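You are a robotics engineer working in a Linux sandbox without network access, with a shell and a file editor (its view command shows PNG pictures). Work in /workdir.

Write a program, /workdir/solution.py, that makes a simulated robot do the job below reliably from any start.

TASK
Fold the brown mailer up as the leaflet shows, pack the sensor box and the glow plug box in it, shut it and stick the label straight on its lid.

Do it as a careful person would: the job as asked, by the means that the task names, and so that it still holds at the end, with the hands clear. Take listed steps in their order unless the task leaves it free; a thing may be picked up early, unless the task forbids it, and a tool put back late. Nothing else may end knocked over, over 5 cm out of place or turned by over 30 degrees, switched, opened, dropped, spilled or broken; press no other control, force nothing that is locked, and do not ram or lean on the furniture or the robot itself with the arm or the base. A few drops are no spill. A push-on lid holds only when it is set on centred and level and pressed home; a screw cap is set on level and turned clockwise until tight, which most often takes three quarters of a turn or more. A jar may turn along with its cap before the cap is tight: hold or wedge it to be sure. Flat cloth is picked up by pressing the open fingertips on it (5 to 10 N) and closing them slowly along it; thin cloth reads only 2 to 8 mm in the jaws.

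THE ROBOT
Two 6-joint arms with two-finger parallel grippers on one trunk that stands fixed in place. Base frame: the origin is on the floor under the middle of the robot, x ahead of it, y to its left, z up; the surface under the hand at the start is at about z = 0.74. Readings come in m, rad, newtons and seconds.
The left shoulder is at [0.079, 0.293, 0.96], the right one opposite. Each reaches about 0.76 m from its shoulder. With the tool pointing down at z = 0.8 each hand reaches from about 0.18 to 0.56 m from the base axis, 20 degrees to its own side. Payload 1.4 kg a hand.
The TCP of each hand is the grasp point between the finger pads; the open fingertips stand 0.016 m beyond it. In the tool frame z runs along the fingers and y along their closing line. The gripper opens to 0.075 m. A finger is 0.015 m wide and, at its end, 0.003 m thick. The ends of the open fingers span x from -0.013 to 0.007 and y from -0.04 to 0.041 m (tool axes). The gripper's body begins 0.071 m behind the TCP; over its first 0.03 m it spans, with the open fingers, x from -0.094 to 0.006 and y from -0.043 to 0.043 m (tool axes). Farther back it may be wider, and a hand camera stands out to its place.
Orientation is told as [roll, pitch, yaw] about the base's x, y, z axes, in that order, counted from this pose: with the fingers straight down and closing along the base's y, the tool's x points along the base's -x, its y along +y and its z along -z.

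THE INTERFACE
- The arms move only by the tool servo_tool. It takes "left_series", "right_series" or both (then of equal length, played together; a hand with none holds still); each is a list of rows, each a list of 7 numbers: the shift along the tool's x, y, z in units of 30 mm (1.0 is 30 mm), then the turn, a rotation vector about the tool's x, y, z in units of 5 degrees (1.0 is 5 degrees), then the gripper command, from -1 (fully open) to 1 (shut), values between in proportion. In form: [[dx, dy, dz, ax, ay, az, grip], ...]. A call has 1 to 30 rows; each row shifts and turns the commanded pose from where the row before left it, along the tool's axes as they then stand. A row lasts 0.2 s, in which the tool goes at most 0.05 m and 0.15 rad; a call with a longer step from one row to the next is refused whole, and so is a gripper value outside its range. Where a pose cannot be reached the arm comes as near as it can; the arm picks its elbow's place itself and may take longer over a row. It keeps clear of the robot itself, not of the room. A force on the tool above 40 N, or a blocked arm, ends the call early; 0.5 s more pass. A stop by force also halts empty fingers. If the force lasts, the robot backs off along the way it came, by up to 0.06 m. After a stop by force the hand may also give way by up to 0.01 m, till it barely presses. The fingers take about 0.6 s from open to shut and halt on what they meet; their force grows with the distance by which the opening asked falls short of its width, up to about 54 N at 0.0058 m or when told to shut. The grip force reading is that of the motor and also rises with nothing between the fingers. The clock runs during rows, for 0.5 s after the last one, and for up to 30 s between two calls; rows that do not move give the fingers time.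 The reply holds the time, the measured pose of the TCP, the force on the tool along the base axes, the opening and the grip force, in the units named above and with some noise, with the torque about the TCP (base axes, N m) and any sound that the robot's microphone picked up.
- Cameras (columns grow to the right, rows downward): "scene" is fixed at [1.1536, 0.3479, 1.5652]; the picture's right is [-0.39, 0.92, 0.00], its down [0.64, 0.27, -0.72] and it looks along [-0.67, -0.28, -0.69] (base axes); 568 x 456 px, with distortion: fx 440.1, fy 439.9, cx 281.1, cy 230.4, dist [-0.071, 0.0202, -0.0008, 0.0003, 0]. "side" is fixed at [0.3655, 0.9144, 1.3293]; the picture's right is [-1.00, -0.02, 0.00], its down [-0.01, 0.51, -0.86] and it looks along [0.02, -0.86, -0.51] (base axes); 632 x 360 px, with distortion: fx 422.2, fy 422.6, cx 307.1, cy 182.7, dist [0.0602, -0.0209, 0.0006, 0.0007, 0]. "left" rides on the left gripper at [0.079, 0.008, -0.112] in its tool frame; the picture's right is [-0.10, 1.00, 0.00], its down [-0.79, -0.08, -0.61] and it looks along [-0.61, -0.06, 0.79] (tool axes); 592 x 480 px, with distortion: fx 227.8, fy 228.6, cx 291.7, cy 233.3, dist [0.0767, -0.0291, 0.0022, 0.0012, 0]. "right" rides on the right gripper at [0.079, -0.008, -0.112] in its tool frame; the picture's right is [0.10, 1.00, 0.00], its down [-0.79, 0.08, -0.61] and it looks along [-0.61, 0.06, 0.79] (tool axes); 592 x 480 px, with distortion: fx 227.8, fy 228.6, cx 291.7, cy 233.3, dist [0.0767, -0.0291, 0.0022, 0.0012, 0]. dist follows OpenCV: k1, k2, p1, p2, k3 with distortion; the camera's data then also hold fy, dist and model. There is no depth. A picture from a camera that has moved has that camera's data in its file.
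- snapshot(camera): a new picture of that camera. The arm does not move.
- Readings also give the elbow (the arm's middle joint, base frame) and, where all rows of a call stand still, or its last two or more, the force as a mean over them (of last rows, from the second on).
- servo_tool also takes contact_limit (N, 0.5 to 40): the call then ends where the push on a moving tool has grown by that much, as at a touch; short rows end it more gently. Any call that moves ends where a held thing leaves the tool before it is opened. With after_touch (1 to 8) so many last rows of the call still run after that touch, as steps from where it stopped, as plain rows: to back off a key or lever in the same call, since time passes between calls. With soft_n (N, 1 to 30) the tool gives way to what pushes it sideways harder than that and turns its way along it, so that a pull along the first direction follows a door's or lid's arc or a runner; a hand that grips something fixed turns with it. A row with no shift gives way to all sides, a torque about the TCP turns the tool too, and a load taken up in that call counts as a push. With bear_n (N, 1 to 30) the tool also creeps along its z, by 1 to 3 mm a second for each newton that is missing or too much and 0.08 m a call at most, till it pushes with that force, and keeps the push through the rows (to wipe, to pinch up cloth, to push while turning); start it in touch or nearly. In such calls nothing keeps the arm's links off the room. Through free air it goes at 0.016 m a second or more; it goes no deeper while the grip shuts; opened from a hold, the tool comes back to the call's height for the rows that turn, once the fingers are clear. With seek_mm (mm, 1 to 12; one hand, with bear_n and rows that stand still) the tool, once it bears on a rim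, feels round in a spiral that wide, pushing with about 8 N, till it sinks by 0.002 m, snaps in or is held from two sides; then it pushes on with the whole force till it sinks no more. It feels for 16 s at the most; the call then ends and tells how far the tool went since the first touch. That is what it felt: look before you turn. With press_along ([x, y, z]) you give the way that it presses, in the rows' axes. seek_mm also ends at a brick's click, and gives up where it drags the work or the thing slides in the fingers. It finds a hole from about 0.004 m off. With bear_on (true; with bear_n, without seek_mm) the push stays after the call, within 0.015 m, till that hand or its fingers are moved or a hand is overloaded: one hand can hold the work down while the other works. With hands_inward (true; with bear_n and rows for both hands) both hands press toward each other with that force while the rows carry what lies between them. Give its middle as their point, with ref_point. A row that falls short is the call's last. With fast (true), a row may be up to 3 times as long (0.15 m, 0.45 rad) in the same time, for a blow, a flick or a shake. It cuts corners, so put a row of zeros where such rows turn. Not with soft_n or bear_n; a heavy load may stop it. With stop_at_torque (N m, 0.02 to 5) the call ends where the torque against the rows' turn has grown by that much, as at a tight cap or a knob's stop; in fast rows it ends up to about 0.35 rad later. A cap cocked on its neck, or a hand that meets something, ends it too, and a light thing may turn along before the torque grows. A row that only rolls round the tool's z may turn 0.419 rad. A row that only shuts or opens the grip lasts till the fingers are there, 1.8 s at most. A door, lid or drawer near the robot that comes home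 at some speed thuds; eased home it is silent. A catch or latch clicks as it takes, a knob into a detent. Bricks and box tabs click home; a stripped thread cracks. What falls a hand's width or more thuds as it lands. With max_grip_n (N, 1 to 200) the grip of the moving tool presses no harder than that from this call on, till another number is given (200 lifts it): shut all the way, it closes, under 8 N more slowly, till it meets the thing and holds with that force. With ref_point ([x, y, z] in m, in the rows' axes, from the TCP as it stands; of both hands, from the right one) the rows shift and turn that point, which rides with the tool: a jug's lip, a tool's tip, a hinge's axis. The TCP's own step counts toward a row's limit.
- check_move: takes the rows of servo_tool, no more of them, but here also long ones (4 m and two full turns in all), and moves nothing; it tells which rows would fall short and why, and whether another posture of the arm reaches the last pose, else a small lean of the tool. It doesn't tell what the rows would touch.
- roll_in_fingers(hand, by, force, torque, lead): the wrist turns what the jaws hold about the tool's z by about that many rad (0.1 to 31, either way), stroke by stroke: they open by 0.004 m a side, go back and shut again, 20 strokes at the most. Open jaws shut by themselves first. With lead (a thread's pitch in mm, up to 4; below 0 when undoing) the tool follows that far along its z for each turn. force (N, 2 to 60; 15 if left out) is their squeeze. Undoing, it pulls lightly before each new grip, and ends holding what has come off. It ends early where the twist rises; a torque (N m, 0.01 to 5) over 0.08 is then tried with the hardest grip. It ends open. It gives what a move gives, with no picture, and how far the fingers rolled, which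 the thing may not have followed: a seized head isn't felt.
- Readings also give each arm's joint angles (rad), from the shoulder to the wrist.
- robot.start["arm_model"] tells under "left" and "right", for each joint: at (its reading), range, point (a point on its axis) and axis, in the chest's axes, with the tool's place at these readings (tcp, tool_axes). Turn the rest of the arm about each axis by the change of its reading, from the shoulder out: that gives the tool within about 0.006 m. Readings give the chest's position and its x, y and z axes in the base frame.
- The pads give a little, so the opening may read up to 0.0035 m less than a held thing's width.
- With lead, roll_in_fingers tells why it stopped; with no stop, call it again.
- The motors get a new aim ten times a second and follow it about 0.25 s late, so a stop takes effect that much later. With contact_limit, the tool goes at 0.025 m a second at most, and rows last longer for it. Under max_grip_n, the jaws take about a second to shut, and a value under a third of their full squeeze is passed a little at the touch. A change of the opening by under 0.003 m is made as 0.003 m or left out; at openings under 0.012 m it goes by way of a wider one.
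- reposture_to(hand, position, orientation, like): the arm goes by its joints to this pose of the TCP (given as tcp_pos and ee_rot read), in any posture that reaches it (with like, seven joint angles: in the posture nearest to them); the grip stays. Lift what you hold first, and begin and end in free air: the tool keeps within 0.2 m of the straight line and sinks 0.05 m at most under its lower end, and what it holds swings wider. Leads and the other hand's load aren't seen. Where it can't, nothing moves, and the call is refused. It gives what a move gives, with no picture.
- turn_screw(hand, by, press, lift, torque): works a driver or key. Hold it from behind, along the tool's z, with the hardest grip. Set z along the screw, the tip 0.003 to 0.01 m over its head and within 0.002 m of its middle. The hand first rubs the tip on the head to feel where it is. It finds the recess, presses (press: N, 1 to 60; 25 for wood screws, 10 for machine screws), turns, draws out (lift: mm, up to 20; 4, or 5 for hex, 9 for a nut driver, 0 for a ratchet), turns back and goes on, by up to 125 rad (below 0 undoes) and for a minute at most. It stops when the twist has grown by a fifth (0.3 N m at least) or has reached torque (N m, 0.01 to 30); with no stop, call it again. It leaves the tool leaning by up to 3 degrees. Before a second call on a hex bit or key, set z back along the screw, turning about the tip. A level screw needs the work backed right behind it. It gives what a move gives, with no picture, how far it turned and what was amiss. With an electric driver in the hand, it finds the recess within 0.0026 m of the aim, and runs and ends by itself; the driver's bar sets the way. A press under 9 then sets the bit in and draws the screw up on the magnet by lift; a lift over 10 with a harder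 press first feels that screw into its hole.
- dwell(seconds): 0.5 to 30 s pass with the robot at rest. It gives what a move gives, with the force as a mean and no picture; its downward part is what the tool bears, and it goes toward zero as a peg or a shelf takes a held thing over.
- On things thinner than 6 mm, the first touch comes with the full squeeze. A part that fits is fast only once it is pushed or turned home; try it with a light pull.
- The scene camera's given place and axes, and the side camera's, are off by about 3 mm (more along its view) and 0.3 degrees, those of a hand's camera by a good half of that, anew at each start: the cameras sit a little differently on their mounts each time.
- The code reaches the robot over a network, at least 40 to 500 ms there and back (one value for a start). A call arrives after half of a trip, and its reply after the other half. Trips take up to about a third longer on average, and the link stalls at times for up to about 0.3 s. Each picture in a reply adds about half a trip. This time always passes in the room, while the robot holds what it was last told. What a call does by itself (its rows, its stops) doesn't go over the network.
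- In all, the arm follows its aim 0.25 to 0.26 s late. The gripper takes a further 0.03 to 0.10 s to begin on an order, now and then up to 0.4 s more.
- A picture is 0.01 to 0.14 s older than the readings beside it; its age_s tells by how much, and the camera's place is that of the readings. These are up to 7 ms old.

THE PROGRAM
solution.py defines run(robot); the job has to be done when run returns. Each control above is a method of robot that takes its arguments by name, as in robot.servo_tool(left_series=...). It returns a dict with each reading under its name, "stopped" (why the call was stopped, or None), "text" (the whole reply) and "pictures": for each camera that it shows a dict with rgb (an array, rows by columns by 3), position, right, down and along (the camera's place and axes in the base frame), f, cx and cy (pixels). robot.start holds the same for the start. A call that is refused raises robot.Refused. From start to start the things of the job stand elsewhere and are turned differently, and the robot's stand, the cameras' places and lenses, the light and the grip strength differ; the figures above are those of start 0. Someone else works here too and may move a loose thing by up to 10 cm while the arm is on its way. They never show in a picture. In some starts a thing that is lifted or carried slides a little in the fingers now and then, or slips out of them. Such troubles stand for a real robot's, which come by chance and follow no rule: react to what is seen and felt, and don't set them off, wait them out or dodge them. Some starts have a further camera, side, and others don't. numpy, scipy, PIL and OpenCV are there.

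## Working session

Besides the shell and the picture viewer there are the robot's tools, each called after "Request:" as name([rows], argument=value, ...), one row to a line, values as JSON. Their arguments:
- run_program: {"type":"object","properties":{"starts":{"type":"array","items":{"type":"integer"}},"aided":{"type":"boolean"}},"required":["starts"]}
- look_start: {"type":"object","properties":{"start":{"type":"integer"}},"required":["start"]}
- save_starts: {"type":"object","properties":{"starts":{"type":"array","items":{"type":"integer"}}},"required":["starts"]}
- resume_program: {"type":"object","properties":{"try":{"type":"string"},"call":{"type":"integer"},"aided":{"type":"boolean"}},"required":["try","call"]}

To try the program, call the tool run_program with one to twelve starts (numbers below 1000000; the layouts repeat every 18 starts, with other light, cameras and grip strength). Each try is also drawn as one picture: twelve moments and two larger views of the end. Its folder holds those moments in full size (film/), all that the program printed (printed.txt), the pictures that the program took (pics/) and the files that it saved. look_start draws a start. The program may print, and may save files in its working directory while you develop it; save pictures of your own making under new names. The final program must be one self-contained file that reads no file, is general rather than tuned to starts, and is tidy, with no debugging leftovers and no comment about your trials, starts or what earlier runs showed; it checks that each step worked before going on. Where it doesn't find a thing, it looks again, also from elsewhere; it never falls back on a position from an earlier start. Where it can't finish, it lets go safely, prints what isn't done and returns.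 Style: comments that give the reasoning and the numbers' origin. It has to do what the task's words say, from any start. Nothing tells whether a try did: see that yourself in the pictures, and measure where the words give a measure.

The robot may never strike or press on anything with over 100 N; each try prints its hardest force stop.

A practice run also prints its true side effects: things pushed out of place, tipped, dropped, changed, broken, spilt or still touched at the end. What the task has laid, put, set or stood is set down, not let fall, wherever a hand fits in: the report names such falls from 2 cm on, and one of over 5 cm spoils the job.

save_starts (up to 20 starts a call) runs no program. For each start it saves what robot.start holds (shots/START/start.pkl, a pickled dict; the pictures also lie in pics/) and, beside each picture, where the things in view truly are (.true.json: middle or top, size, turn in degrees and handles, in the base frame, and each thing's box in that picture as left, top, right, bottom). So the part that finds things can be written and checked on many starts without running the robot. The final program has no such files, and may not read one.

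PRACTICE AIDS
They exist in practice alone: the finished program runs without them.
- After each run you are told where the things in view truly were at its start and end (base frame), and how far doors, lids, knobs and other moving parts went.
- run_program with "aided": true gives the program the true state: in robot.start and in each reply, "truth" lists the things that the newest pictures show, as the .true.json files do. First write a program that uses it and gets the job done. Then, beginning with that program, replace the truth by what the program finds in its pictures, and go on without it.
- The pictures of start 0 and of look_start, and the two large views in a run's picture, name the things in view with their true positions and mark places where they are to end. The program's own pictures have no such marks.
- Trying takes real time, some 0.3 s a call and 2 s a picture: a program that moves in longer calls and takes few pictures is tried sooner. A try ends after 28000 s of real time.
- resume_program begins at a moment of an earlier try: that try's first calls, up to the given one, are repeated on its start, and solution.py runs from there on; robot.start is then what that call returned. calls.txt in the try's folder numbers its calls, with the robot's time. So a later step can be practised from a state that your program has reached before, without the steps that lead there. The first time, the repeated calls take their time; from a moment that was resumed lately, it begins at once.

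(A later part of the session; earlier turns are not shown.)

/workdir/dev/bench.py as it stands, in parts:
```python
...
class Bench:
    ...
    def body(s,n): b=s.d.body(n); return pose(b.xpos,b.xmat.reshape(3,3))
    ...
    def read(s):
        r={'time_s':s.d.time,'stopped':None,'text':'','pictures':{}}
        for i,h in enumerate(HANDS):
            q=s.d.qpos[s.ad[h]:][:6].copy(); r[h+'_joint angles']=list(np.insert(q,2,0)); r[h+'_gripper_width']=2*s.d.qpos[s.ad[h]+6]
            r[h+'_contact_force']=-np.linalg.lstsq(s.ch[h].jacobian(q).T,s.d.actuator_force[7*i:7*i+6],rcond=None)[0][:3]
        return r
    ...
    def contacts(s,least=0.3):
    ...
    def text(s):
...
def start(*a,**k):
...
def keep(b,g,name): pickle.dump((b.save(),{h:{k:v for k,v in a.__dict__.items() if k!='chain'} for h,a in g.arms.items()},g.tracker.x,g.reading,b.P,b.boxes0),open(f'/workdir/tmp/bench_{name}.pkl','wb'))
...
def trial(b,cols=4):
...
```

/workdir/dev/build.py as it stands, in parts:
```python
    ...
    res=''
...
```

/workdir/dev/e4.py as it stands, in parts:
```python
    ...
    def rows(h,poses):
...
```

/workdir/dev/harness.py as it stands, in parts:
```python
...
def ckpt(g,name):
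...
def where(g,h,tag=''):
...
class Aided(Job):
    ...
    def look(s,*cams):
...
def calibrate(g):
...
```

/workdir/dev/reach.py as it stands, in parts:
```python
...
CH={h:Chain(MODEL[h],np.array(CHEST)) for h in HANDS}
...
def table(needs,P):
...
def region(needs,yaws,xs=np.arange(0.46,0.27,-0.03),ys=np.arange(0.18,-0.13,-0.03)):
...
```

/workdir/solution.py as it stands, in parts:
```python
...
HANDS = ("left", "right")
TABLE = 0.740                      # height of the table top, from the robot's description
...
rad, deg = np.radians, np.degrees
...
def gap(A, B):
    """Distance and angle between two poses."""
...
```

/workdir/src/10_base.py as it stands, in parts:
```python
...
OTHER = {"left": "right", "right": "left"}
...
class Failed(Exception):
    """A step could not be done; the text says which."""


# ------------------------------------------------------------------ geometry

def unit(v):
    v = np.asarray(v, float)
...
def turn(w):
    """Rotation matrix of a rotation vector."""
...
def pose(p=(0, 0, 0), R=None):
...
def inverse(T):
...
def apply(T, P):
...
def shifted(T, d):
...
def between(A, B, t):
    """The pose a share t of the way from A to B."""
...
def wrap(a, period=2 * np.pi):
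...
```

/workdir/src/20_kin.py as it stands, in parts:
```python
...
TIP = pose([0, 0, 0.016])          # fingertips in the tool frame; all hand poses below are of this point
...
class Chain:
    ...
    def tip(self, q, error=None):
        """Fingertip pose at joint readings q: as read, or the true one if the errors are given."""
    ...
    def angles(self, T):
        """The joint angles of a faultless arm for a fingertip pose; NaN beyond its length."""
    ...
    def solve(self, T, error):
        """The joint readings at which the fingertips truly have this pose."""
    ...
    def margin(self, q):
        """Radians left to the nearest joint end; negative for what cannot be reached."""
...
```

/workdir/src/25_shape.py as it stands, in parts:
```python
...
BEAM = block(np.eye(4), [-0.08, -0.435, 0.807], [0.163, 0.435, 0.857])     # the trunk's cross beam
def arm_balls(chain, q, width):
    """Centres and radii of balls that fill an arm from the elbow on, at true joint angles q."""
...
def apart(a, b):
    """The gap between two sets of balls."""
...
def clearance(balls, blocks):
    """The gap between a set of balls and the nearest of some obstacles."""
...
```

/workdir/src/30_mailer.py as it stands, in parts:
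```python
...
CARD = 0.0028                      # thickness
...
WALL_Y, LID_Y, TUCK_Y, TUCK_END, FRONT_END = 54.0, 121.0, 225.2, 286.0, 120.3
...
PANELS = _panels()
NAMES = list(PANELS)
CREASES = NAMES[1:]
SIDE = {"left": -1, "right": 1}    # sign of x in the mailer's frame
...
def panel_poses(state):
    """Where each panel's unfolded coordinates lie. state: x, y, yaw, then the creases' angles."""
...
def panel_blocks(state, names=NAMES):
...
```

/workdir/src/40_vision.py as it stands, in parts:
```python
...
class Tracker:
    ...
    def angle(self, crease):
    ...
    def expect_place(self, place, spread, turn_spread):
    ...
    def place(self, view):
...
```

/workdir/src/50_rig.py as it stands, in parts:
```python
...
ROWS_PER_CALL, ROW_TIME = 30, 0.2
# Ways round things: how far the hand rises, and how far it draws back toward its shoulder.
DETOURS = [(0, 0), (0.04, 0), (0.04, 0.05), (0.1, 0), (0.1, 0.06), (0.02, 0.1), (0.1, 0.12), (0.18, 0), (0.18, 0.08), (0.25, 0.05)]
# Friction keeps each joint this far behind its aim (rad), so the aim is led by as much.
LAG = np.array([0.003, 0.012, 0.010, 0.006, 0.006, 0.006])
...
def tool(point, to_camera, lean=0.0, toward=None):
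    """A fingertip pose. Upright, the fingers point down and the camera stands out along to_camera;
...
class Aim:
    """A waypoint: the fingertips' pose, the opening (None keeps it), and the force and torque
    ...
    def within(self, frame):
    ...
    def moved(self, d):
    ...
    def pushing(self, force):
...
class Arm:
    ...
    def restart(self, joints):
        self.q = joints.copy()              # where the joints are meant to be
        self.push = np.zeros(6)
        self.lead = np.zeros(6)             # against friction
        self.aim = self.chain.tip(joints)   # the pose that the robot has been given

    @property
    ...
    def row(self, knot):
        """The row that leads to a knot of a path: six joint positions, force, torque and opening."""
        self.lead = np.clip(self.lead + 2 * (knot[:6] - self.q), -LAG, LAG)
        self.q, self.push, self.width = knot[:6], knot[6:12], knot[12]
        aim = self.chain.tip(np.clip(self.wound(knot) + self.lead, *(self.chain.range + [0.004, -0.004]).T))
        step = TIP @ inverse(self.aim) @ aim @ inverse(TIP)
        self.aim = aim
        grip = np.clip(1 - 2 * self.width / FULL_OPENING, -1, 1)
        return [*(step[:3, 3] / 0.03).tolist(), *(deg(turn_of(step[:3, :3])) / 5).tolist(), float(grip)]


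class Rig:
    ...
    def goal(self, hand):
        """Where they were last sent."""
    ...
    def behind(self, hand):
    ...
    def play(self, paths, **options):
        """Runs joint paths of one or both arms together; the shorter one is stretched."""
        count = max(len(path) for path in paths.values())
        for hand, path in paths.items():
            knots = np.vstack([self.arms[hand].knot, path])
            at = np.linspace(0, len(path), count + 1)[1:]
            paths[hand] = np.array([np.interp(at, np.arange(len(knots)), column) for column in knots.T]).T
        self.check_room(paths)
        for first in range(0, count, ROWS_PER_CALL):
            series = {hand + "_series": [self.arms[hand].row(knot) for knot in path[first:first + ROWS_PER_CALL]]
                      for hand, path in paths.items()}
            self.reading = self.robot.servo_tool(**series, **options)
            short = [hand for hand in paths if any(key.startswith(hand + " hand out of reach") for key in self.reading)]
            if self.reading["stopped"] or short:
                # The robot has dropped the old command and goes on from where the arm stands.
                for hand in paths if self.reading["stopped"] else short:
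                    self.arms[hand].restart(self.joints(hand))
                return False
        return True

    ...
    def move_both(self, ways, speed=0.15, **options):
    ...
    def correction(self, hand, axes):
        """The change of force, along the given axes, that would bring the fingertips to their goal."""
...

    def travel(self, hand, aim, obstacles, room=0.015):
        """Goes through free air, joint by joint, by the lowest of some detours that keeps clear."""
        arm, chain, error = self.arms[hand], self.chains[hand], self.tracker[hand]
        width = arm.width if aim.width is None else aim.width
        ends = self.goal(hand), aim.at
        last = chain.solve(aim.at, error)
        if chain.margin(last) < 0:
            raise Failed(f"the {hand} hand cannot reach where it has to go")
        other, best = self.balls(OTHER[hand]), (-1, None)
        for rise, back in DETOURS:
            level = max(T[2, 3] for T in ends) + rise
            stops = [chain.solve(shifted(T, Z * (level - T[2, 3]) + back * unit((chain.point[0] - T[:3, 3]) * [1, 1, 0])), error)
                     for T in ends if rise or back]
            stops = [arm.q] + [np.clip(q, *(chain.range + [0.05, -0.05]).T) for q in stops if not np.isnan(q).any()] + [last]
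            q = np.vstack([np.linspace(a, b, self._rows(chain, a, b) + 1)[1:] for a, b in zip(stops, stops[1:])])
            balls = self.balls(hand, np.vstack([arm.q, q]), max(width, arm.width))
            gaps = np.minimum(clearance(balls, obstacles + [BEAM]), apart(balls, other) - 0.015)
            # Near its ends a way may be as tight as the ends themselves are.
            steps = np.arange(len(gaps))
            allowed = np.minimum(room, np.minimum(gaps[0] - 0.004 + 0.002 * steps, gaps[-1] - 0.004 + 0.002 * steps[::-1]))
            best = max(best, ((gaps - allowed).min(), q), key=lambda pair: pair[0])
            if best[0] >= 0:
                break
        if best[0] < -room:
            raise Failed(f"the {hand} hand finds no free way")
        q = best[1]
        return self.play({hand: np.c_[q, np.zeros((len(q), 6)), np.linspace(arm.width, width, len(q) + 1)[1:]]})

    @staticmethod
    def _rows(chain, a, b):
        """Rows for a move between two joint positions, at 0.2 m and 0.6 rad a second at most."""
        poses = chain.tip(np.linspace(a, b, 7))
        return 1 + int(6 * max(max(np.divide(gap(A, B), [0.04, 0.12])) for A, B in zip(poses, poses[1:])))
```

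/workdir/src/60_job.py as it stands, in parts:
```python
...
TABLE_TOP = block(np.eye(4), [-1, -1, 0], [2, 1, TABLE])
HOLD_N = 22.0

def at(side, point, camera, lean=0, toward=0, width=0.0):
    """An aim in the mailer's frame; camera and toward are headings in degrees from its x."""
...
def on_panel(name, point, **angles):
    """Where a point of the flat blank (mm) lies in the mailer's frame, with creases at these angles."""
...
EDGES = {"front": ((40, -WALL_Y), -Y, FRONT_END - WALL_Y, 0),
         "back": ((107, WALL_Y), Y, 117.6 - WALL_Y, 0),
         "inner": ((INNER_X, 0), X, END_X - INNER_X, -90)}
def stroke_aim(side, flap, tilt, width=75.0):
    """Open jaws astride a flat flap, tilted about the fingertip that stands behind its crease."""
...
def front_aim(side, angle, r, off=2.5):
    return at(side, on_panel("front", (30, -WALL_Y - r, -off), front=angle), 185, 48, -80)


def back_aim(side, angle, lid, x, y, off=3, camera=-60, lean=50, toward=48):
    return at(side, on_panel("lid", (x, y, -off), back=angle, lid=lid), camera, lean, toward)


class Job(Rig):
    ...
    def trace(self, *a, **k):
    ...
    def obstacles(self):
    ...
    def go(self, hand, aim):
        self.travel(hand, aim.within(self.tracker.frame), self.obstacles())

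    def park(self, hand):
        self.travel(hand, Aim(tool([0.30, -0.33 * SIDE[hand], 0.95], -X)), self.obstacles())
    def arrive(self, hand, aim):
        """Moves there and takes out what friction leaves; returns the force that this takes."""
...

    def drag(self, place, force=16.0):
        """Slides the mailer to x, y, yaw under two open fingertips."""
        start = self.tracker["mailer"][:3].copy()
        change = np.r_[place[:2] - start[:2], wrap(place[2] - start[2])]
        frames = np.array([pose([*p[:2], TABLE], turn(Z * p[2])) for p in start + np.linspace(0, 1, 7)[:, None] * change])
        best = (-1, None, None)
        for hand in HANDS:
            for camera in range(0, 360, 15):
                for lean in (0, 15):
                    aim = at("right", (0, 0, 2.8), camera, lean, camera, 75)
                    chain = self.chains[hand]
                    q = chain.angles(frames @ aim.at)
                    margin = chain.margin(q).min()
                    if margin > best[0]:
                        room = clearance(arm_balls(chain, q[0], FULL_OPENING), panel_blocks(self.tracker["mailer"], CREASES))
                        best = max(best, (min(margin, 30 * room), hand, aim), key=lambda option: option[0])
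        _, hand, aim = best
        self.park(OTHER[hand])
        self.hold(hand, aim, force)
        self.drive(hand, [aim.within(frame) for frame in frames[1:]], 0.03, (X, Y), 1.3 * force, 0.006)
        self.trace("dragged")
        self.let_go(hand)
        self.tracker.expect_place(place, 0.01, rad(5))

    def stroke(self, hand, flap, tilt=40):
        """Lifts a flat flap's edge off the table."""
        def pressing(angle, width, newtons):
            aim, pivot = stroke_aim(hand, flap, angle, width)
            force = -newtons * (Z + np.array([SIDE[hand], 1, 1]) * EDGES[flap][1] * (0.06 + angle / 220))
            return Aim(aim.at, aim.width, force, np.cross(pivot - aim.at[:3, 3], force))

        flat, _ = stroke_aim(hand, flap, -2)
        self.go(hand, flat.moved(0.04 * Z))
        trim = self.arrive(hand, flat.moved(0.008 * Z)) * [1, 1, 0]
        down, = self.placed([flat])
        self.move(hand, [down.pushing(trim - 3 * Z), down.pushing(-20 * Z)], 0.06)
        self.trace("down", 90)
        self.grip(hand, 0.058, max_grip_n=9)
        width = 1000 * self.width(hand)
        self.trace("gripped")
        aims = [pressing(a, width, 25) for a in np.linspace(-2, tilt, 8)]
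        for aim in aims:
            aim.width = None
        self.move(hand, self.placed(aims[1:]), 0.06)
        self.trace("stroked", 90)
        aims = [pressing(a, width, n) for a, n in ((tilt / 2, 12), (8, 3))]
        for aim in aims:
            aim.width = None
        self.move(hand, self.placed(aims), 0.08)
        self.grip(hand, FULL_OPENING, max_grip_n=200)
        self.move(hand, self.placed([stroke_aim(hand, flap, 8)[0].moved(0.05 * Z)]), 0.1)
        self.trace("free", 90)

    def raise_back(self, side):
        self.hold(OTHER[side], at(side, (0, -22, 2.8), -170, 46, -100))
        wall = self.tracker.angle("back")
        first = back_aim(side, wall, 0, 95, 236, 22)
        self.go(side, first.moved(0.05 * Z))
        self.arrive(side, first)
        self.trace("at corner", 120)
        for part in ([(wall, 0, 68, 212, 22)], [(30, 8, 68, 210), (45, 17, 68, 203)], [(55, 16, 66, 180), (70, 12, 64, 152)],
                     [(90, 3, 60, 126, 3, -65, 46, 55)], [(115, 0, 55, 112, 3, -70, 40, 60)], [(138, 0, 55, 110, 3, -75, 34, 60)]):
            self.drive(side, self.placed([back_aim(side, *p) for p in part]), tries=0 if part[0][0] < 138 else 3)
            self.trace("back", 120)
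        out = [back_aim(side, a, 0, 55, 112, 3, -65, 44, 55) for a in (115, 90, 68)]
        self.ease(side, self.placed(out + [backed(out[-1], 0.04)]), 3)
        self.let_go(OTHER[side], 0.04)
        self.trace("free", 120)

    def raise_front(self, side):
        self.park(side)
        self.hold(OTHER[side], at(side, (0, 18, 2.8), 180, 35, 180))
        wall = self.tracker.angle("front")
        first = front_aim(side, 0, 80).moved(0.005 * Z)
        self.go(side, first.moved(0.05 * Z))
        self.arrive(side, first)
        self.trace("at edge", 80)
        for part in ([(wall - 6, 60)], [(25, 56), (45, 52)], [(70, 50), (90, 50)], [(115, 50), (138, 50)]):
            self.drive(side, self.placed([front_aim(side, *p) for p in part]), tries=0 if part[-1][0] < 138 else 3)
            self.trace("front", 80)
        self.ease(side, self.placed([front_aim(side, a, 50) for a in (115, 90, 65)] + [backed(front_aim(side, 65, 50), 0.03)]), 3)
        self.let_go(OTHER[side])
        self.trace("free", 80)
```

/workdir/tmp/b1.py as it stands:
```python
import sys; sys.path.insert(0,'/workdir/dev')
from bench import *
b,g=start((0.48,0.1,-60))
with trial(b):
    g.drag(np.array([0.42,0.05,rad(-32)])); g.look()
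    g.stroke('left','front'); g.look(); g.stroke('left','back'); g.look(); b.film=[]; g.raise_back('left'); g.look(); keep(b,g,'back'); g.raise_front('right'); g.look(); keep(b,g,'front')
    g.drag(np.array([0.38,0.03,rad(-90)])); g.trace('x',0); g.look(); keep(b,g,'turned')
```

```bash
cd /workdir; python3 - <<'EOF'
s=open('src/60_job.py').read()
s=s.replace('''"back": ((107, WALL_Y), Y, 117.6 - WALL_Y, 0),''','''"tuck": ((35, TUCK_Y), Y, TUCK_END - TUCK_Y, 0),''')
s=s.replace("(0.06 + angle / 220)","(0.04 + angle / 400)")
s=s.replace('''    return at(side, on_panel("lid", (x, y, -off), back=angle, lid=lid), camera, lean, toward)''','''    return at(side, on_panel("tuck", (x, y, -off), back=angle, lid=lid, tuck=8 * (y > TUCK_Y)), camera, lean, toward)''')
a=s.index('        wall = self.tracker.angle("back")'); b=s.index(', [(55, 16, 66, 180)')
s=s[:a]+'''        first = back_aim(side, 0, 0, 80, 290, 3)
        self.go(side, first.moved(0.05 * Z))
        self.arrive(side, first)
        self.trace("at corner", 120)
        for part in ([(0, 0, 65, 274, 3)], [(4, 3, 64, 272), (10, 8, 66, 262)], [(18, 12, 68, 212)], [(30, 14, 68, 210), (45, 17, 68, 203)]'''+s[b:]
a=s.index('    def drag('); b=s.index('    def stroke(')
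s=s[:a]+'''    def drag(self, place):
        """Slides the mailer to x, y, yaw under a fingertip of each hand."""
        state = self.tracker["mailer"].copy()
        change = np.r_[place[:2] - state[:2], wrap(place[2] - state[2])]
        frames = np.array([pose([*p[:2], TABLE], turn(Z * p[2])) for p in state[:3] + np.linspace(0, 1, 7)[:, None] * change])
        poses = panel_poses(state)
        flat = [name for name in NAMES if poses[name][2, 2] > 0.999]
        standing = panel_blocks(state, [name for name in NAMES if name not in flat])
        spots = [np.r_[np.mean([PANELS[name][3].min(0), PANELS[name][3].max(0)], 0) + [dx, 0], CARD]
                 for name in flat if "top" not in name for dx in ((0,) if " " in name else (-0.055, 0, 0.055))]
        options = {hand: [] for hand in HANDS}
        for hand in HANDS:
            chain = self.chains[hand]
            for spot in spots:
                points = np.array([apply(frame, spot) for frame in frames])
                home = (chain.point[0] - points[3]) * [1, 1, 0]
                for lean, toward in ((0, home), (25, home), (25, -SIDE[hand] * Y)):
                    path = np.array([tool(point, home, lean, toward) for point in points])
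                    q = chain.angles(path)
                    if chain.margin(q).min() > 0.15:
                        balls = arm_balls(chain, q, 0)
                        room = min(clearance(balls, [BEAM, *self.things.values()]).min(), clearance((balls[0][0], balls[1]), standing))
                        options[hand].append((min(chain.margin(q).min() / 0.4, room / 0.025), path, balls))
        best = (0.4, None)
        for left in options["left"]:
            for right in options["right"]:
                score = min(left[0], right[0], gap(left[1][0], right[1][0])[0] / 0.15)
                if score > best[0]:
                    score = min(score, apart(left[2], right[2]).min() / 0.05)
                    best = max(best, (score, (left[1], right[1])), key=lambda option: option[0])
        if best[1] is None:
            raise Failed("the hands cannot slide the mailer where it is needed")
        paths = dict(zip(HANDS, best[1]))
        for hand in HANDS:
            self.travel(hand, Aim(shifted(paths[hand][0], 0.04 * Z), 0), self.obstacles())
        self.move_both({hand: [Aim(shifted(path[0], 0.008 * Z)), Aim(path[0], force=-DRAG_N * Z)] for hand, path in paths.items()}, 0.08)
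        # The table's friction, about 0.4 of the push, is made up for ahead of time.
        self.move_both({hand: [Aim(B, force=DRAG_N * (0.4 * unit((B - A)[:3, 3]) - Z)) for A, B in zip(path, path[1:])]
                        for hand, path in paths.items()}, 0.08)
        self.trace("dragged")
        ends = {hand: Aim(pose(self.tip(hand)[:3, 3], self.goal(hand)[:3, :3])) for hand in HANDS}
        self.move_both({hand: [end.pushing(-DRAG_N * Z), end, end.moved(0.05 * Z)] for hand, end in ends.items()}, 0.1)
        self.tracker.expect_place(place, 0.015, rad(6))

'''+s[b:]
s=s.replace("HOLD_N = 22.0","HOLD_N, DRAG_N = 22.0, 8.0")
open('src/60_job.py','w').write(s)
EOF
sed -i "s/stroke('left','back')/stroke('left','tuck')/" tmp/b1.py
cat > tmp/r1.py <<'EOF'
import sys; sys.path.insert(0,'/workdir/dev')
from reach import *
s='left'
N=[('stroke0',s,stroke_aim(s,'tuck',0)[0]),('stroke45',s,stroke_aim(s,'tuck',40)[0]),('fstroke0',s,stroke_aim(s,'front',0)[0]),('fstroke45',s,stroke_aim(s,'front',40)[0]),('hold','right',at(s,(0,-22,2.8),-170,46,-100))]
N+=[(str(p[0]),s,back_aim(s,*p)) for p in [(0,0,80,290),(10,8,66,262),(45,17,68,203),(70,12,64,152),(90,3,60,126,3,-65,46,55),(138,0,55,110,3,-75,34,60)]]
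s='right'
N+=[('hold','left',at(s,(0,18,2.8),180,35,180))]+[(str(p[0]),s,front_aim(s,*p)) for p in [(0,80),(45,52),(90,50),(138,50)]]
P=[(0.42,0.05,-32),(0.42,0.05,-20),(0.42,0.0,-20),(0.38,0.05,-32),(0.42,0.05,-5)]
table(N,P); region(N,[5,-5,-15,-25,-35,-45])
EOF
python3 tmp/r1.py; python3 tmp/b1.py 2>&1 | cut -c1-200
```

```text
               42,  5, -32  42,  5, -20  42,  0, -20  38,  5, -32  42,  5,  -5
stroke0         28 J4        40 J4        39 J4        38 J4        51 J4     
stroke45        49 J5        48 J5        39 J4        49 J5        40 J4     
fstroke0        40 J4        36 J4        26 J4        45 J4        32 J4     
fstroke45       42 J4        49 J5        50 J5        48 J5        52 J5     
hold            29 J6        15 J6         8 J6        33 J6        -6 J6     
0               16 J4        39 J5        38 J5        26 J4        38 J5     
10              24 J4        38 J5        38 J5        30 J4        38 J5     
45              38 J5        39 J5        42 J5        38 J5        29 J3     
70              39 J5        42 J5        42 J3        39 J5        24 J3     
90              42 J5        45 J5        47 J3        42 J5        29 J3     
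138             55 J5        44 J6        35 J6        52 J3        23 J6     
hold            54 J3        54 J3        63 J3        45 J3        56 J3     
0               41 J3        44 J5        42 J5        31 J3        40 J5     
45              47 J3        46 J5        43 J5        37 J3        41 J5     
90              54 J3        48 J5        45 J5        44 J3        42 J5     
138             55 J6        50 J5        47 J5        52 J3        43 J5     
     5            -5           -15          -25          -35          -45          
0.46 ...........  ...........  776431.....  ...7975....  ...........  ...........  
0.43 ...........  421........  9876420....  ..599874...  ......6....  ...........  
0.40 ...........  5420.......  9987531....  .3999986...  ....49999..  ...........  
0.37 0..........  65320......  99987530...  169999974..  ...444444..  ...........  
0.34 1..........  22.........  44444441...  3333333333.  ...........  ...........  
0.31 ...........  ...........  ...........  ...........  ...........  ...........  
0.28 ...........  ...........  ...........  ...........  ...........  ...........  
Traceback (most recent call last):
  File "/workdir/src/50_rig.py", line 225, in travel
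    return self.play({hand: np.c_[q, np.zeros((len(q), 6)), np.linspace(arm.width, width, len(q) + 1)[1:]]})
           ~~~~~~~~~^^^^^^^^^^^^^^^^^^^^^^^^^^^^^^^^^^^^^^^^^^^^^^^^^^^^^^^^^^^^^^^^^^^^^^^^^^^^^^^^^^^^^^^^
  File "/workdir/src/50_rig.py", line 153, in play
    self.check_room(paths)
    ~~~~~~~~~~~~~~~^^^^^^^
  File "/workdir/src/50_rig.py", line 144, in check_room
    raise Failed("the arm would touch the robot")
lib.Failed: the arm would touch the robot
dragged   t=11 (439,66,-40) up -0 tilt 0  | R_front_ear/Ra:5 R_front_ear/Rb:5 L_wing/La:4 L_wing/Lb:4 
3s calls 5
```

```bash
cd /workdir; python3 - <<'EOF'
s=open('src/60_job.py').read()
s=s.replace('''        self.trace("dragged")
''','''        for _ in range(3):
            if max(np.linalg.norm(self.behind(hand)[:2]) for hand in HANDS) > 0.008:
                self.move_both({hand: [Aim(path[-1], force=self.arms[hand].push[:3] + 0.7 * self.correction(hand, np.array([X, Y])))]
                                for hand, path in paths.items()})
        self.trace("dragged")
''')
s=s.replace('''        self.travel(hand, aim.within(self.tracker.frame), self.obstacles())

    def park''','''        self.reach(hand, aim.within(self.tracker.frame))

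    def reach(self, hand, aim):
        """Travels to an aim in the base frame; an idle other hand makes way if it has to."""
        try:
            self.travel(hand, aim, self.obstacles())
        except Blocked:
            if self.arms[OTHER[hand]].push.any():
                raise
            self.park(OTHER[hand])
            self.travel(hand, aim, self.obstacles())

    def park''')
s=s.replace("self.travel(hand, Aim(shifted(paths[hand][0], 0.04 * Z), 0), self.obstacles())","self.reach(hand, Aim(shifted(paths[hand][0], 0.04 * Z), 0))")
s=s.replace("at(side, (0, -22, 2.8), -170, 46, -100)","at(side, (0, -22, 2.8), -155, 46, -95)")
open('src/60_job.py','w').write(s)
s=open('src/50_rig.py').read()
a=s.index('    def travel('); b=s.index('    @staticmethod\n    def _rows')
s=s[:a]+'''    def travel(self, hand, aim, obstacles, room=0.015):
        """Goes through free air, joint by joint, by the first of some detours that keeps clear."""
        arm, chain, error = self.arms[hand], self.chains[hand], self.tracker[hand]
        width = arm.width if aim.width is None else aim.width
        ends = self.goal(hand), aim.at
        last = chain.solve(aim.at, error)
        if chain.margin(last) < 0:
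            raise Failed(f"the {hand} hand cannot reach where it has to go")
        other, best = self.balls(OTHER[hand]), (-room, None)
        for rise, back, aside in DETOURS:
            level = max(T[2, 3] for T in ends) + rise
            stops = [chain.solve(shifted(T, Z * (level - T[2, 3]) - SIDE[hand] * aside * Y
                                         + back * unit((chain.point[0] - T[:3, 3]) * [1, 1, 0])), error)
                     for T in ends if rise or back or aside]
            stops = [arm.q] + [np.clip(q, *(chain.range + [0.05, -0.05]).T) for q in stops if not np.isnan(q).any()] + [last]
            q = np.vstack([np.linspace(a, b, self._rows(chain, a, b) + 1)[1:] for a, b in zip(stops, stops[1:])])
            balls = self.balls(hand, np.vstack([arm.q, q]), max(width, arm.width))
            to_robot = np.minimum(clearance(balls, [BEAM]), apart(balls, other) - 0.012)
            if to_robot[1:].min() < 0.003:
                continue
            # Near its ends a way may be as tight as the ends themselves are.
            gaps = np.minimum(clearance(balls, obstacles), to_robot)
            slack = 0.002 * np.arange(len(gaps)) - 0.004
            allowed = np.minimum(room, np.minimum(gaps[0] + slack, gaps[-1] + slack[::-1]))
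            best = max(best, ((gaps - allowed).min(), q), key=lambda pair: pair[0])
            if best[0] >= 0:
                break
        q = best[1]
        if q is None:
            raise Blocked(f"the {hand} hand finds no free way")
        return self.play({hand: np.c_[q, np.zeros((len(q), 6)), np.linspace(arm.width, width, len(q) + 1)[1:]]})

'''+s[b:]
a=s.index('# Ways round things'); b=s.index('# Friction keeps')
s=s[:a]+'''# Ways round things, shortest first: how far the hand rises, draws back toward its shoulder and steps aside.
DETOURS = sorted(((rise, back, aside) for rise in (0, 0.04, 0.1, 0.18, 0.25) for back in (0, 0.05, 0.11)
                  for aside in (0, 0.06, 0.14)), key=lambda way: np.dot(way, [1, 1.2, 1.4]))
'''+s[b:]
open('src/50_rig.py','w').write(s)
s=open('src/10_base.py').read()
s=s.replace('''    """A step could not be done; the text says which."""
''','''    """A step could not be done; the text says which."""


class Blocked(Failed):
    """No free way was found for an arm."""
''')
open('src/10_base.py','w').write(s)
EOF
sed -i 's/0.42,0.05,rad(-32)/0.41,0.06,rad(-24)/' tmp/b1.py; python3 tmp/b1.py 2>&1 | cut -c1-200
```

```text
Traceback (most recent call last):
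  File "/workdir/src/60_job.py", line 69, in go
    self.reach(hand, aim.within(self.tracker.frame))
    ~~~~~~~~~~^^^^^^^^^^^^^^^^^^^^^^^^^^^^^^^^^^^^^^
  File "/workdir/src/60_job.py", line 74, in reach
    self.travel(hand, aim, self.obstacles())
    ~~~~~~~~~~~^^^^^^^^^^^^^^^^^^^^^^^^^^^^^
  File "/workdir/src/50_rig.py", line 207, in travel
    raise Failed(f"the {hand} hand cannot reach where it has to go")
lib.Failed: the left hand cannot reach where it has to go
dragged   t=11 (431,76,-32) up -0 tilt 0  | R_front_ear/Ra:4 R_front_ear/Rb:4 L_wing/La:4 L_wing/Lb:4 
down      t=22 (431,76,-32) up -0 tilt 0  | table/Lb:15 floor/La:8 
gripped   t=22 (430,75,-32) up -0 tilt 0  | table/Lb:9 floor/La:15 front/Lb:9 
stroked   t=26 (431,75,-32) up -0 tilt 0 front=42 | floor/La:3 front/La:16 front/Lb:19 
free      t=31 (434,80,-33) up -0 tilt 0 front=15 |  
down      t=38 (434,80,-33) up -0 tilt 0 front=15 | table/La:12 lid/Lb:10 
gripped   t=39 (435,82,-33) up -0 tilt 0 front=15 | table/La:7 lid/Lb:17 tuck/La:11 
stroked   t=43 (435,81,-33) up -0 tilt 0 front=15 tuck=42 | lid/Lb:19 tuck/La:9 
free      t=48 (433,77,-32) up -0 tilt 0 front=15 tuck=16 |  
9s calls 31
```

```bash
cd /workdir; python3 - <<'EOF'
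s=open('src/60_job.py').read()
s=s.replace('''    def stroke(self''','''    def bring(self, place):
        for _ in range(6):
            now = self.tracker["mailer"][:3]
            change = np.r_[place[:2] - now[:2], wrap(place[2] - now[2])]
            if np.linalg.norm(change[:2]) < 0.012 and abs(change[2]) < rad(4):
                return
            self.drag(now + change / max(1, abs(change[2]) / rad(65)))
            self.look()

    def stroke(self''',1)
s=s.replace("22.0, 8.0","22.0, 12.0")
open('src/60_job.py','w').write(s)
EOF
sed -i 's/g.drag(/g.bring(/' tmp/b1.py; python3 tmp/b1.py 2>&1 | cut -c1-200 | grep -v '^down\|^gripped'
```

```text
Traceback (most recent call last):
  File "/workdir/src/50_rig.py", line 171, in move_both
    return self.play({hand: self.plan(hand, aims, speed) for hand, aims in ways.items()}, **options)
           ~~~~~~~~~^^^^^^^^^^^^^^^^^^^^^^^^^^^^^^^^^^^^^^^^^^^^^^^^^^^^^^^^^^^^^^^^^^^^^^^^^^^^^^^^
  File "/workdir/src/50_rig.py", line 158, in play
    self.reading = self.robot.servo_tool(**series, **options)
                   ~~~~~~~~~~~~~~~~~~~~~^^^^^^^^^^^^^^^^^^^^^
  File "/workdir/dev/bench.py", line 101, in servo_tool
    r=np.array(R[k]); assert np.linalg.norm(r[:3])*0.03<=0.0501 and np.linalg.norm(r[3:6])*rad(5)<=0.1501,('long row',r)
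                             ^^^^^^^^^^^^^^^^^^^^^^^^^^^^^^^^^^^^^^^^^^^^^^^^^^^^^^^^^^^^^^^^^^^^^^^^^^^^
AssertionError: ('long row', array([-1.75,  0.06, -0.06, -0.21, -1.68, -0.03,  1.  ]))
dragged   t=11 (427,74,-31) up -0 tilt 0  | R_front_ear/Ra:6 R_front_ear/Rb:6 lid/La:3 lid/Lb:3 L_wing/La:2 L_wing/Lb:3 
2s calls 5
```

```bash
cd /workdir; python3 - <<'EOF'
s=open('src/50_rig.py').read()
s=s.replace('''        step = TIP @ inverse(self.aim) @ aim @ inverse(TIP)
        self.aim = aim
''','''        # A row may not be longer than 0.05 m and 0.15 rad; what is left over goes into the next.
        length = max(np.divide(gap(self.aim @ inverse(TIP), aim @ inverse(TIP)), [0.045, 0.14]))
        self.late = length > 1
        aim = between(self.aim, aim, 1 / length) if self.late else aim
        step = TIP @ inverse(self.aim) @ aim @ inverse(TIP)
        self.aim = aim
''')
s=s.replace('''        self.lead = np.zeros(6)             # against friction
''','''        self.lead = np.zeros(6)             # against friction
        self.late = False
''')
s=s.replace('''        for first in range(0, count, ROWS_PER_CALL):
            series = {hand + "_series": [self.arms[hand].row(knot) for knot in path[first:first + ROWS_PER_CALL]]
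                      for hand, path in paths.items()}
''','''        rows = {hand: [self.arms[hand].row(knot) for knot in path] for hand, path in paths.items()}
        while any(self.arms[hand].late for hand in paths):
            count += 1
            for hand, path in paths.items():
                rows[hand].append(self.arms[hand].row(path[-1]))
        for first in range(0, count, ROWS_PER_CALL):
            series = {hand + "_series": rows[hand][first:first + ROWS_PER_CALL] for hand in paths}
''')
s=s.replace('''                for hand in paths if self.reading["stopped"] else short:
''','''                for hand in paths:
''')
open('src/50_rig.py','w').write(s)
EOF
cat > tmp/b2.py <<'EOF'
import sys; sys.path.insert(0,'/workdir/dev')
from bench import *
b,g=start((0.48,0.1,-60))
old=b.note
def note():
    old(); F=inverse(b.body('floor')); p=[apply(F,b.d.body(h+'a').xpos)*1000 for h in HANDS]
    if p[0][2]<8 or p[1][2]<8: print('   ',p[0].round(1),p[1].round(1),b.text(),' '.join(f'{k[0]}/{k[1]}:{v:.0f}' for k,v in b.contacts().items() if k[1][:-1] in HANDS))
b.note=note
with trial(b): g.drag(np.array([0.41,0.06,rad(-24)]))
EOF
python3 tmp/b2.py | cut -c1-200|head -24
```

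```text
    [-56.  167.5   6. ] [115.3 -92.9   7.2] (480,100,-60) up -0 tilt 0  
    [-56.1 167.3   5.5] [115.3 -94.    5.4] (480,100,-60) up -0 tilt 0  right_front_ear/righta:4 right_front_ear/rightb:4 lid/lefta:4 lid/leftb:4
    [-56.1 167.3   5.5] [115.3 -94.    5.3] (480,100,-60) up -0 tilt 0  right_front_ear/righta:6 right_front_ear/rightb:6 lid/lefta:6 lid/leftb:6
    [-56.1 167.3   5.4] [115.3 -93.9   5.3] (480,100,-60) up -0 tilt 0  right_front_ear/righta:7 right_front_ear/rightb:8 lid/lefta:8 lid/leftb:8
    [-56.1 167.3   5.5] [115.3 -93.8   5.3] (480,100,-60) up -0 tilt 0  right_front_ear/righta:9 right_front_ear/rightb:9 lid/lefta:7 lid/leftb:7
    [-56.6 166.7   5.8] [115.5 -93.8   5.3] (480,100,-60) up -0 tilt 0  right_front_ear/righta:8 right_front_ear/rightb:8 lid/lefta:1 lid/leftb:1
    [-60.4 162.2   5.3] [115.9 -93.7   5.4] (476,99,-58) up 0 tilt 0  right_front_ear/righta:10 right_front_ear/rightb:10 lid/lefta:9 lid/leftb:9
    [-63.4 158.3   5.8] [116.4 -93.8   5.2] (471,97,-55) up -0 tilt 0  right_front_ear/righta:9 right_front_ear/rightb:8 lid/lefta:8 lid/leftb:8
    [-65.9 155.3   5.7] [116.9 -93.8   5.3] (466,95,-53) up -0 tilt 0  right_front_ear/righta:8 right_front_ear/rightb:7 lid/lefta:12 lid/leftb:12
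    [-68.7 152.3   5.5] [117.5 -93.8   5.3] (462,93,-51) up -0 tilt 0  right_front_ear/righta:13 right_front_ear/rightb:13 lid/lefta:11 lid/leftb:11
    [-70.6 150.2   5.6] [118.  -93.9   5.3] (458,90,-48) up -0 tilt 0  right_front_ear/righta:9 right_front_ear/rightb:8
    [-73.7 147.    5.7] [118.4 -94.    5.4] (454,88,-46) up -0 tilt 0  right_front_ear/righta:7 right_front_ear/rightb:7 lid/lefta:11 lid/leftb:10
    [-75.1 145.4   5.6] [118.9 -94.1   5.4] (449,85,-43) up -0 tilt 0  right_front_ear/righta:8 right_front_ear/rightb:8 lid/lefta:9 lid/leftb:9 left_wing/leftb:5
    [-75.1 144.9   5.5] [119.4 -94.2   5.5] (443,82,-40) up -0 tilt 0  right_front_ear/righta:7 right_front_ear/rightb:7 lid/lefta:8 lid/leftb:8 left_wing/leftb:4
    [-75.1 144.4   5.6] [119.9 -94.3   5.5] (437,79,-37) up -0 tilt 0  right_front_ear/righta:4 right_front_ear/rightb:4 lid/lefta:3 lid/leftb:3 left_wing/leftb:2
    [-75.  144.    5.7] [120.3 -94.4   5.5] (431,76,-33) up -0 tilt 0  right_front_ear/righta:5 right_front_ear/rightb:5 lid/lefta:4 lid/leftb:4 left_wing/leftb:2
    [-75.3 143.4   5.7] [120.8 -94.5   5.5] (427,74,-31) up -0 tilt 0  right_front_ear/righta:6 right_front_ear/rightb:6 lid/lefta:3 lid/leftb:3 left_wing/lefta:2 left_wing/leftb:3
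dragged   t=11 (427,74,-31) up -0 tilt 0  | R_front_ear/Ra:6 R_front_ear/Rb:6 lid/La:3 lid/Lb:3 L_wing/La:2 L_wing/Lb:3 
    [-75.4 143.4   5.8] [120.9 -94.5   5.5] (427,74,-31) up -0 tilt 0  right_front_ear/righta:6 right_front_ear/rightb:6 lid/lefta:2 lid/leftb:2 left_wing/lefta:2 left_wing/leftb:2
    [-75.4 143.4   5.7] [120.9 -94.4   5.5] (427,74,-31) up -0 tilt 0  right_front_ear/righta:5 right_front_ear/rightb:5 lid/lefta:1 lid/leftb:1 left_wing/lefta:2 left_wing/leftb:2
    [-75.4 143.4   5.7] [120.9 -94.4   5.6] (427,74,-31) up -0 tilt 0  right_front_ear/righta:3 right_front_ear/rightb:3 lid/lefta:1 lid/leftb:1 left_wing/lefta:0 left_wing/leftb:0
    [-75.5 143.4   5.7] [120.9 -94.4   5.6] (427,74,-31) up -0 tilt 0  right_front_ear/righta:1 right_front_ear/rightb:1
    [-78.2 142.3   6.8] [119.8 -96.2   5.8] (427,74,-31) up -0 tilt 0  
3s calls 5
```

```bash
cd /workdir; python3 tmp/b1.py 2>&1 | cut -c1-200 | grep -v '^down\|^gripped'
```

```text
dragged   t=11 (427,74,-31) up -0 tilt 0  | R_front_ear/Ra:6 R_front_ear/Rb:6 lid/La:3 lid/Lb:3 L_wing/La:2 L_wing/Lb:3 
dragged   t=19 (415,64,-26) up -0 tilt 0  | R_front_ear/Ra:7 R_front_ear/Rb:7 tuck/La:6 tuck/Lb:6 
stroked   t=35 (415,64,-26) up -0 tilt 0 front=42 | floor/La:3 front/La:17 front/Lb:19 
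free      t=40 (415,65,-26) up -0 tilt 0 front=15 |  
stroked   t=52 (416,66,-26) up -0 tilt 0 front=15 tuck=15 | lid/Lb:23 
free      t=57 (415,62,-26) up -0 tilt 0 front=15 tuck=15 |  
at corner t=73 (416,63,-26) up -0 tilt 0 front=15 tuck=15 | table/Ltip:3 floor/Ra:8 floor/Rb:16 | hits table/lefttip:3
back      t=75 (416,63,-26) up -0 tilt 0 front=15 tuck=16 | table/Ltip:4 floor/Ra:8 floor/Rb:16 tuck/Lb:1 | hits table/lefttip:4
back      t=79 (416,63,-26) up -0 tilt 0 front=15 back=9 lid=10 tuck=20 | floor/Ra:8 floor/Rb:16 tuck/Lb:1 | hits table/lefttip:1
back      t=83 (416,63,-26) up -0 tilt 0 front=15 back=20 lid=16 tuck=15 | floor/Ra:8 floor/Rb:16 lid/Lb:2 tuck/Lb:0 
back      t=88 (416,62,-26) up -0 tilt 0 front=15 back=44 lid=21 tuck=15 | floor/Ra:8 floor/Rb:15 lid/Lb:2 
back      t=93 (416,62,-26) up -0 tilt 0 front=15 back=69 lid=20 tuck=15 | floor/Ra:8 floor/Rb:16 lid/La:3 
back      t=96 (416,62,-26) up -0 tilt 0 front=15 back=91 lid=12 tuck=15 | floor/Ra:8 floor/Rb:16 lid/La:3 lid/Lb:2 
back      t=98 (416,62,-26) up -0 tilt 0 front=15 back=117 lid=3 tuck=15 | floor/Ra:8 floor/Rb:16 back/La:3 back/Lb:4 
back      t=101 (416,62,-26) up -0 tilt 0 front=15 back=135 lid=-25 tuck=15 | floor/Ra:9 floor/Rb:17 back/La:4 back/Lb:7 lid/Rtip:2 | hits right4/tuck:1 lid/righttip:2
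free      t=106 (415,61,-26) up -0 tilt 0 front=15 back=75 lid=-5 tuck=15 |  | hits lid/righttip:2 right4/tuck:0
at edge   t=125 (416,61,-26) up -0 tilt 0 front=15 back=75 lid=-5 tuck=15 | floor/La:13 floor/Lb:13 
front     t=127 (416,61,-26) up -0 tilt 0 front=15 back=75 lid=-5 tuck=15 | floor/La:13 floor/Lb:13 
front     t=129 (416,61,-26) up -0 tilt 0 front=42 back=75 lid=-5 tuck=15 | floor/La:13 floor/Lb:13 front/Ra:4 
front     t=132 (416,61,-25) up -0 tilt 0 front=85 back=75 lid=-5 tuck=15 | floor/La:13 floor/Lb:13 front/Ra:1 front/Rb:6 
front     t=138 (426,77,-17) up -0 tilt 0 front=112 back=75 lid=-5 tuck=15 | floor/La:14 floor/Lb:12 front/Ltip:8 front/Ra:6 front/Rb:11 | hits front/lefttip:8
free      t=143 (426,76,-17) up -0 tilt 0 front=62 back=75 lid=-5 tuck=15 |  
dragged   t=155 (404,42,-54) up -0 tilt 0 front=62 back=52 lid=-13 tuck=15 | floor/Ra:9 floor/Rb:3 lid/Ltip:2 L_outer/La:6 L_outer/Lb:6 | hits lid/lefttip:2
dragged   t=171 (375,22,-75) up -0 tilt 0 front=62 back=75 lid=-5 tuck=15 | floor/La:7 floor/Lb:8 R_inner/Ra:7 R_inner/Rb:7 | hits lid/lefttip:2
dragged   t=182 (382,26,-84) up -0 tilt 0 front=62 back=75 lid=-5 tuck=15 | floor/La:8 floor/Lb:8 R_inner/Ra:7 R_inner/Rb:7 
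dragged   t=191 (386,28,-88) up -0 tilt 0 front=62 back=75 lid=-5 tuck=15 | L_inner/La:10 L_inner/Lb:10 R_inner/Ra:7 R_inner/Rb:7 
x         t=193 (386,28,-88) up -0 tilt 0 front=62 back=75 lid=-5 tuck=15 |  
22s calls 127
```

```bash
cd /workdir; cat >> dev/reach.py <<'EOF'
def mkstate(cx,cy,yaw,**ang):
    x=np.r_[cx,cy,rad(yaw),np.zeros(len(CREASES))]
    for n,a in ang.items():
        n=n.replace('_',' ')
        for k,c in enumerate(CREASES):
            if c==n or c.endswith(' '+n): x[3+k]=rad(a)
    return x
def off_panel(C,name,T):
    p=apply(inverse(T),C); o=PANELS[name][3]; e=np.roll(o,-1,0)-o; w=p[...,None,:2]-o
    t=np.clip((w*e).sum(-1)/(e*e).sum(-1),0,1); d=np.linalg.norm(w-t[...,None]*e,axis=-1).min(-1); cr=e[:,0]*w[...,1]-e[:,1]*w[...,0]
    ins=(np.abs(p[...,0])<0.09)&(p[...,1]<-0.054)&(p[...,1]>-0.1203) if name=='front' else (cr>=-2e-5).all(-1)|(cr<=2e-5).all(-1)
    return np.hypot(np.where(ins,0,d),np.maximum(np.abs(p[...,2]-CARD/2)-CARD/2,0))
def rate(hand,Ts,states,width=0,skip=2,names=NAMES,other=None):
    """Ts (N,4,4) in mailer frame -> joint margin deg, clearance mm from panels, table, beam, other; worst over states"""
    out=np.full((len(Ts),5),999.)
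    for i,st in enumerate(states):
        P=panel_poses(st); q=CH[hand].angles(P['floor']@Ts); m=CH[hand].margin(q); out[:,0]=np.minimum(out[:,0],deg(m)); ok=out[:,0]>0
        if not ok.any(): break
        C,r=arm_balls(CH[hand],q[ok],width); keep=np.ones(len(r),bool); keep[:skip]=False; keep[9:9+skip]=False; Ck,rk=C[:,keep],r[keep]
        new=np.c_[np.min([(off_panel(Ck,n,P[n])-rk).min(1) for n in names],0),(Ck[...,2]-rk-TABLE).min(1),clearance((C,r),[BEAM]),
                  np.ones(len(C)) if other is None else apart((C,r),arm_balls(CH[OTHER[hand]],CH[OTHER[hand]].angles(P['floor']@other.at),other.width or 0))]*1000
        out[ok,1:]=np.minimum(out[ok,1:],new)
    return out
def search(hand,side,points,states,cams=range(-180,180,15),leans=range(0,70,8),tos=range(-180,180,15),top=5,need=(15,8,5,20,35),**k):
    G=[(p,c,l,t) for p in points for l in leans for t in (tos if l else [0]) for c in cams]
    Ts=np.array([at(side,g[0],*g[1:]).at for g in G]); R=rate(hand,Ts,states,**k); sc=np.where(R[:,0]>0,(R/np.array(need)).min(1),-9)
    for i in np.argsort(-sc)[:top]: print('  %.2f'%sc[i],G[i],R[i].round().astype(int))
EOF
cat > tmp/r1.py <<'EOF'
import sys; sys.path.insert(0,'/workdir/dev')
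from reach import *
print('back holder')
S=[mkstate(x,y,a,front=17,back=140,tuck=16) for x,y,a in ((0.41,0.06,-24),(0.39,0.1,-18),(0.42,0.03,-30))]
for y in (-20,-28): search('right','left',[(0,y,2.8)],S,leans=range(36,64,3),tos=range(-150,-30,10),top=3,skip=3,names=NAMES[1:])
print('front holder')
S=[mkstate(x,y,a,front=f,back=77,tuck=16) for x,y,a in ((0.41,0.06,-24),(0.39,0.1,-18),(0.42,0.03,-30)) for f in (95,120,140)]
for y in (14,22): search('left','right',[(0,y,2.8)],S,leans=range(0,30,4),top=3,skip=3,names=NAMES[1:],other=at('right',on_panel('front',(30,-104,-2.5),front=138),185,62,-80))
print('corner')
S=[mkstate(x,y,a,front=17) for x,y,a in ((0.41,0.06,-24),(0.39,0.1,-18),(0.42,0.03,-30))]
for c,l,t in ((-60,50,48),(-42,50,48),(-42,46,48),(-50,46,48),(-60,44,48),(-30,50,48)): print(c,l,t,rate('left',at('left',(80,290,-0.2),c,l,t).at[None],S,skip=3).round())
EOF
python3 tmp/r1.py
```

```text
back holder
  -1.14 ((0, -20, 2.8), -105, 36, -140) [ 37  -9  29 198 999]
  -1.14 ((0, -20, 2.8), -75, 36, -40) [ 66  -9  29  93 999]
  -1.28 ((0, -20, 2.8), -15, 54, -110) [ 44 -10   4 120 999]
  -1.09 ((0, -28, 2.8), 15, 51, -70) [ 37  -9  14  64 999]
  -1.09 ((0, -28, 2.8), 0, 54, -70) [ 35  -9  12  58 999]
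  -1.17 ((0, -28, 2.8), -15, 51, -110) [ 46  -9   9 117 999]
front holder
  0.68 ((0, 14, 2.8), -180, 8, 165) [ 47   6  28 116  24]
  0.63 ((0, 14, 2.8), -180, 4, 135) [ 37   5  27 127  22]
  0.61 ((0, 14, 2.8), -180, 4, 150) [ 38   6  27 125  22]
  0.68 ((0, 22, 2.8), -180, 12, -165) [ 53   6  29 107  24]
  0.66 ((0, 22, 2.8), -180, 16, -165) [60  5 30 99 24]
  0.59 ((0, 22, 2.8), -180, 8, -150) [ 44   7  28 116  21]
corner
-60 50 48 [[ 29.  37.  -5. 112. 999.]]
-42 50 48 [[ 30.  36.  11. 103. 999.]]
-42 46 48 [[ 32.  35.  13. 105. 999.]]
-50 46 48 [[ 32.  36.  10. 108. 999.]]
-60 44 48 [[ 33.  36.   5. 116. 999.]]
-30 50 48 [[ 31.  35.  13. 103. 999.]]
```

```bash
cd /workdir; python3 - <<'EOF'
s=open('src/60_job.py').read()
s=s.replace("at(side, (0, -22, 2.8), -155, 46, -95)","at(side, (0, -22, 2.8), -15, 51, -110)")
s=s.replace("at(side, (0, 18, 2.8), 180, 35, 180)","at(side, (0, 20, 2.8), 180, 10, -175)")
s=s.replace("185, 48, -80)","185, np.interp(angle, [20, 120], [48, 66]), -82)")
s=s.replace("camera=-60, lean=50, toward=48","camera=-44, lean=49, toward=48").replace("22.0, 12.0","25.0, 12.0")
s=s.replace("(90, 3, 60, 126, 3, -65, 46, 55)","(90, 3, 60, 126, 3, -55, 46, 55)")
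open('src/60_job.py','w').write(s)
EOF
python3 tmp/b1.py 2>&1 | cut -c1-200 | grep -v '^down\|^gripped' | tail -19
cat > dev/e7.py <<'EOF'
def experiment(g):
    calibrate(g); ckpt(g,'cal')
    g.look('scene'); g.bring(np.array([0.41,0.06,rad(-24)])); ckpt(g,'placed')
    g.stroke('left','front'); g.look('scene'); g.stroke('left','tuck'); g.look('scene'); ckpt(g,'stroked')
    g.raise_back('left'); g.look(); ckpt(g,'back'); g.raise_front('right'); g.look(); ckpt(g,'front')
    g.bring(np.array([0.38,0.03,rad(-90)])); ckpt(g,'turned')
EOF
python3 dev/build.py dev/e7.py
```

```text
back      t=78 (415,62,-26) up -0 tilt 0 front=13 back=9 lid=9 tuck=20 | floor/Ra:16 floor/Rb:9 front/Rtip:0 Rtip/R_front_ear:0 tuck/Lb:1 | hits front/righttip:0 righttip/right_front_ear:0
back      t=81 (415,62,-26) up -0 tilt 0 front=13 back=18 lid=16 tuck=15 | floor/Ra:16 floor/Rb:9 front/Rtip:0 lid/Lb:2 | hits front/righttip:0 righttip/right_front_ear:0
back      t=87 (415,62,-26) up -0 tilt 0 front=13 back=44 lid=21 tuck=15 | floor/Ra:16 floor/Rb:9 front/Rtip:0 lid/Lb:1 | hits front/righttip:0
back      t=91 (415,62,-26) up -0 tilt 0 front=13 back=69 lid=20 tuck=15 | floor/Ra:17 floor/Rb:9 lid/La:3 | hits front/righttip:0
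back      t=95 (415,61,-26) up -0 tilt 0 front=13 back=91 lid=11 tuck=15 | floor/Ra:17 floor/Rb:9 lid/La:4 lid/Lb:1 | hits front/righttip:0
back      t=98 (415,61,-25) up -0 tilt 0 front=13 back=115 lid=5 tuck=15 | floor/Ra:17 floor/Rb:9 back/La:3 back/Lb:4 
back      t=100 (415,61,-25) up -0 tilt 0 front=13 back=134 tuck=15 RW=-4 | floor/Ra:17 floor/Rb:9 back/La:3 back/Lb:6 Rtip/R_wing:1 | hits righttip/right_wing:1
free      t=105 (415,61,-25) up -0 tilt 0 front=15 back=75 lid=4 tuck=15 |  | hits righttip/right_wing:0
at edge   t=123 (415,61,-25) up -0 tilt 0 front=15 back=75 lid=4 tuck=15 | floor/La:15 floor/Lb:14 
front     t=124 (415,61,-25) up -0 tilt 0 front=15 back=75 lid=4 tuck=15 | floor/La:15 floor/Lb:14 
front     t=127 (415,61,-25) up -0 tilt 0 front=41 back=75 lid=4 tuck=15 | floor/La:15 floor/Lb:14 front/Ra:4 
front     t=131 (415,62,-25) up -0 tilt 0 front=83 back=75 lid=4 tuck=15 | floor/La:15 floor/Lb:14 front/Ra:1 front/Rb:6 
front     t=137 (423,70,-20) up -0 tilt 0 front=121 back=75 lid=4 tuck=15 | floor/La:15 floor/Lb:13 front/Ra:5 front/Rb:3 
free      t=142 (423,70,-20) up -0 tilt 0 front=67 back=75 lid=4 tuck=15 |  
dragged   t=154 (404,41,-57) up -0 tilt 0 front=64 back=50 lid=-5 tuck=15 | floor/Ra:8 floor/Rb:3 front/Ra:2 front/Rb:2 lid/Ltip:2 L_outer/La:6 L_outer/Lb:7 | hits lid/lefttip:3
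dragged   t=170 (371,25,-78) up -0 tilt 0 front=67 back=75 lid=4 tuck=15 | floor/La:7 floor/Lb:8 R_inner/Ra:7 R_inner/Rb:4 | hits lid/lefttip:2
dragged   t=183 (382,28,-87) up -0 tilt 0 front=67 back=75 lid=4 tuck=15 | L_inner/La:5 L_inner/Lb:9 R_inner/Ra:7 R_inner/Rb:7 
x         t=185 (382,28,-87) up -0 tilt 0 front=67 back=75 lid=4 tuck=15 |  
23s calls 122
```

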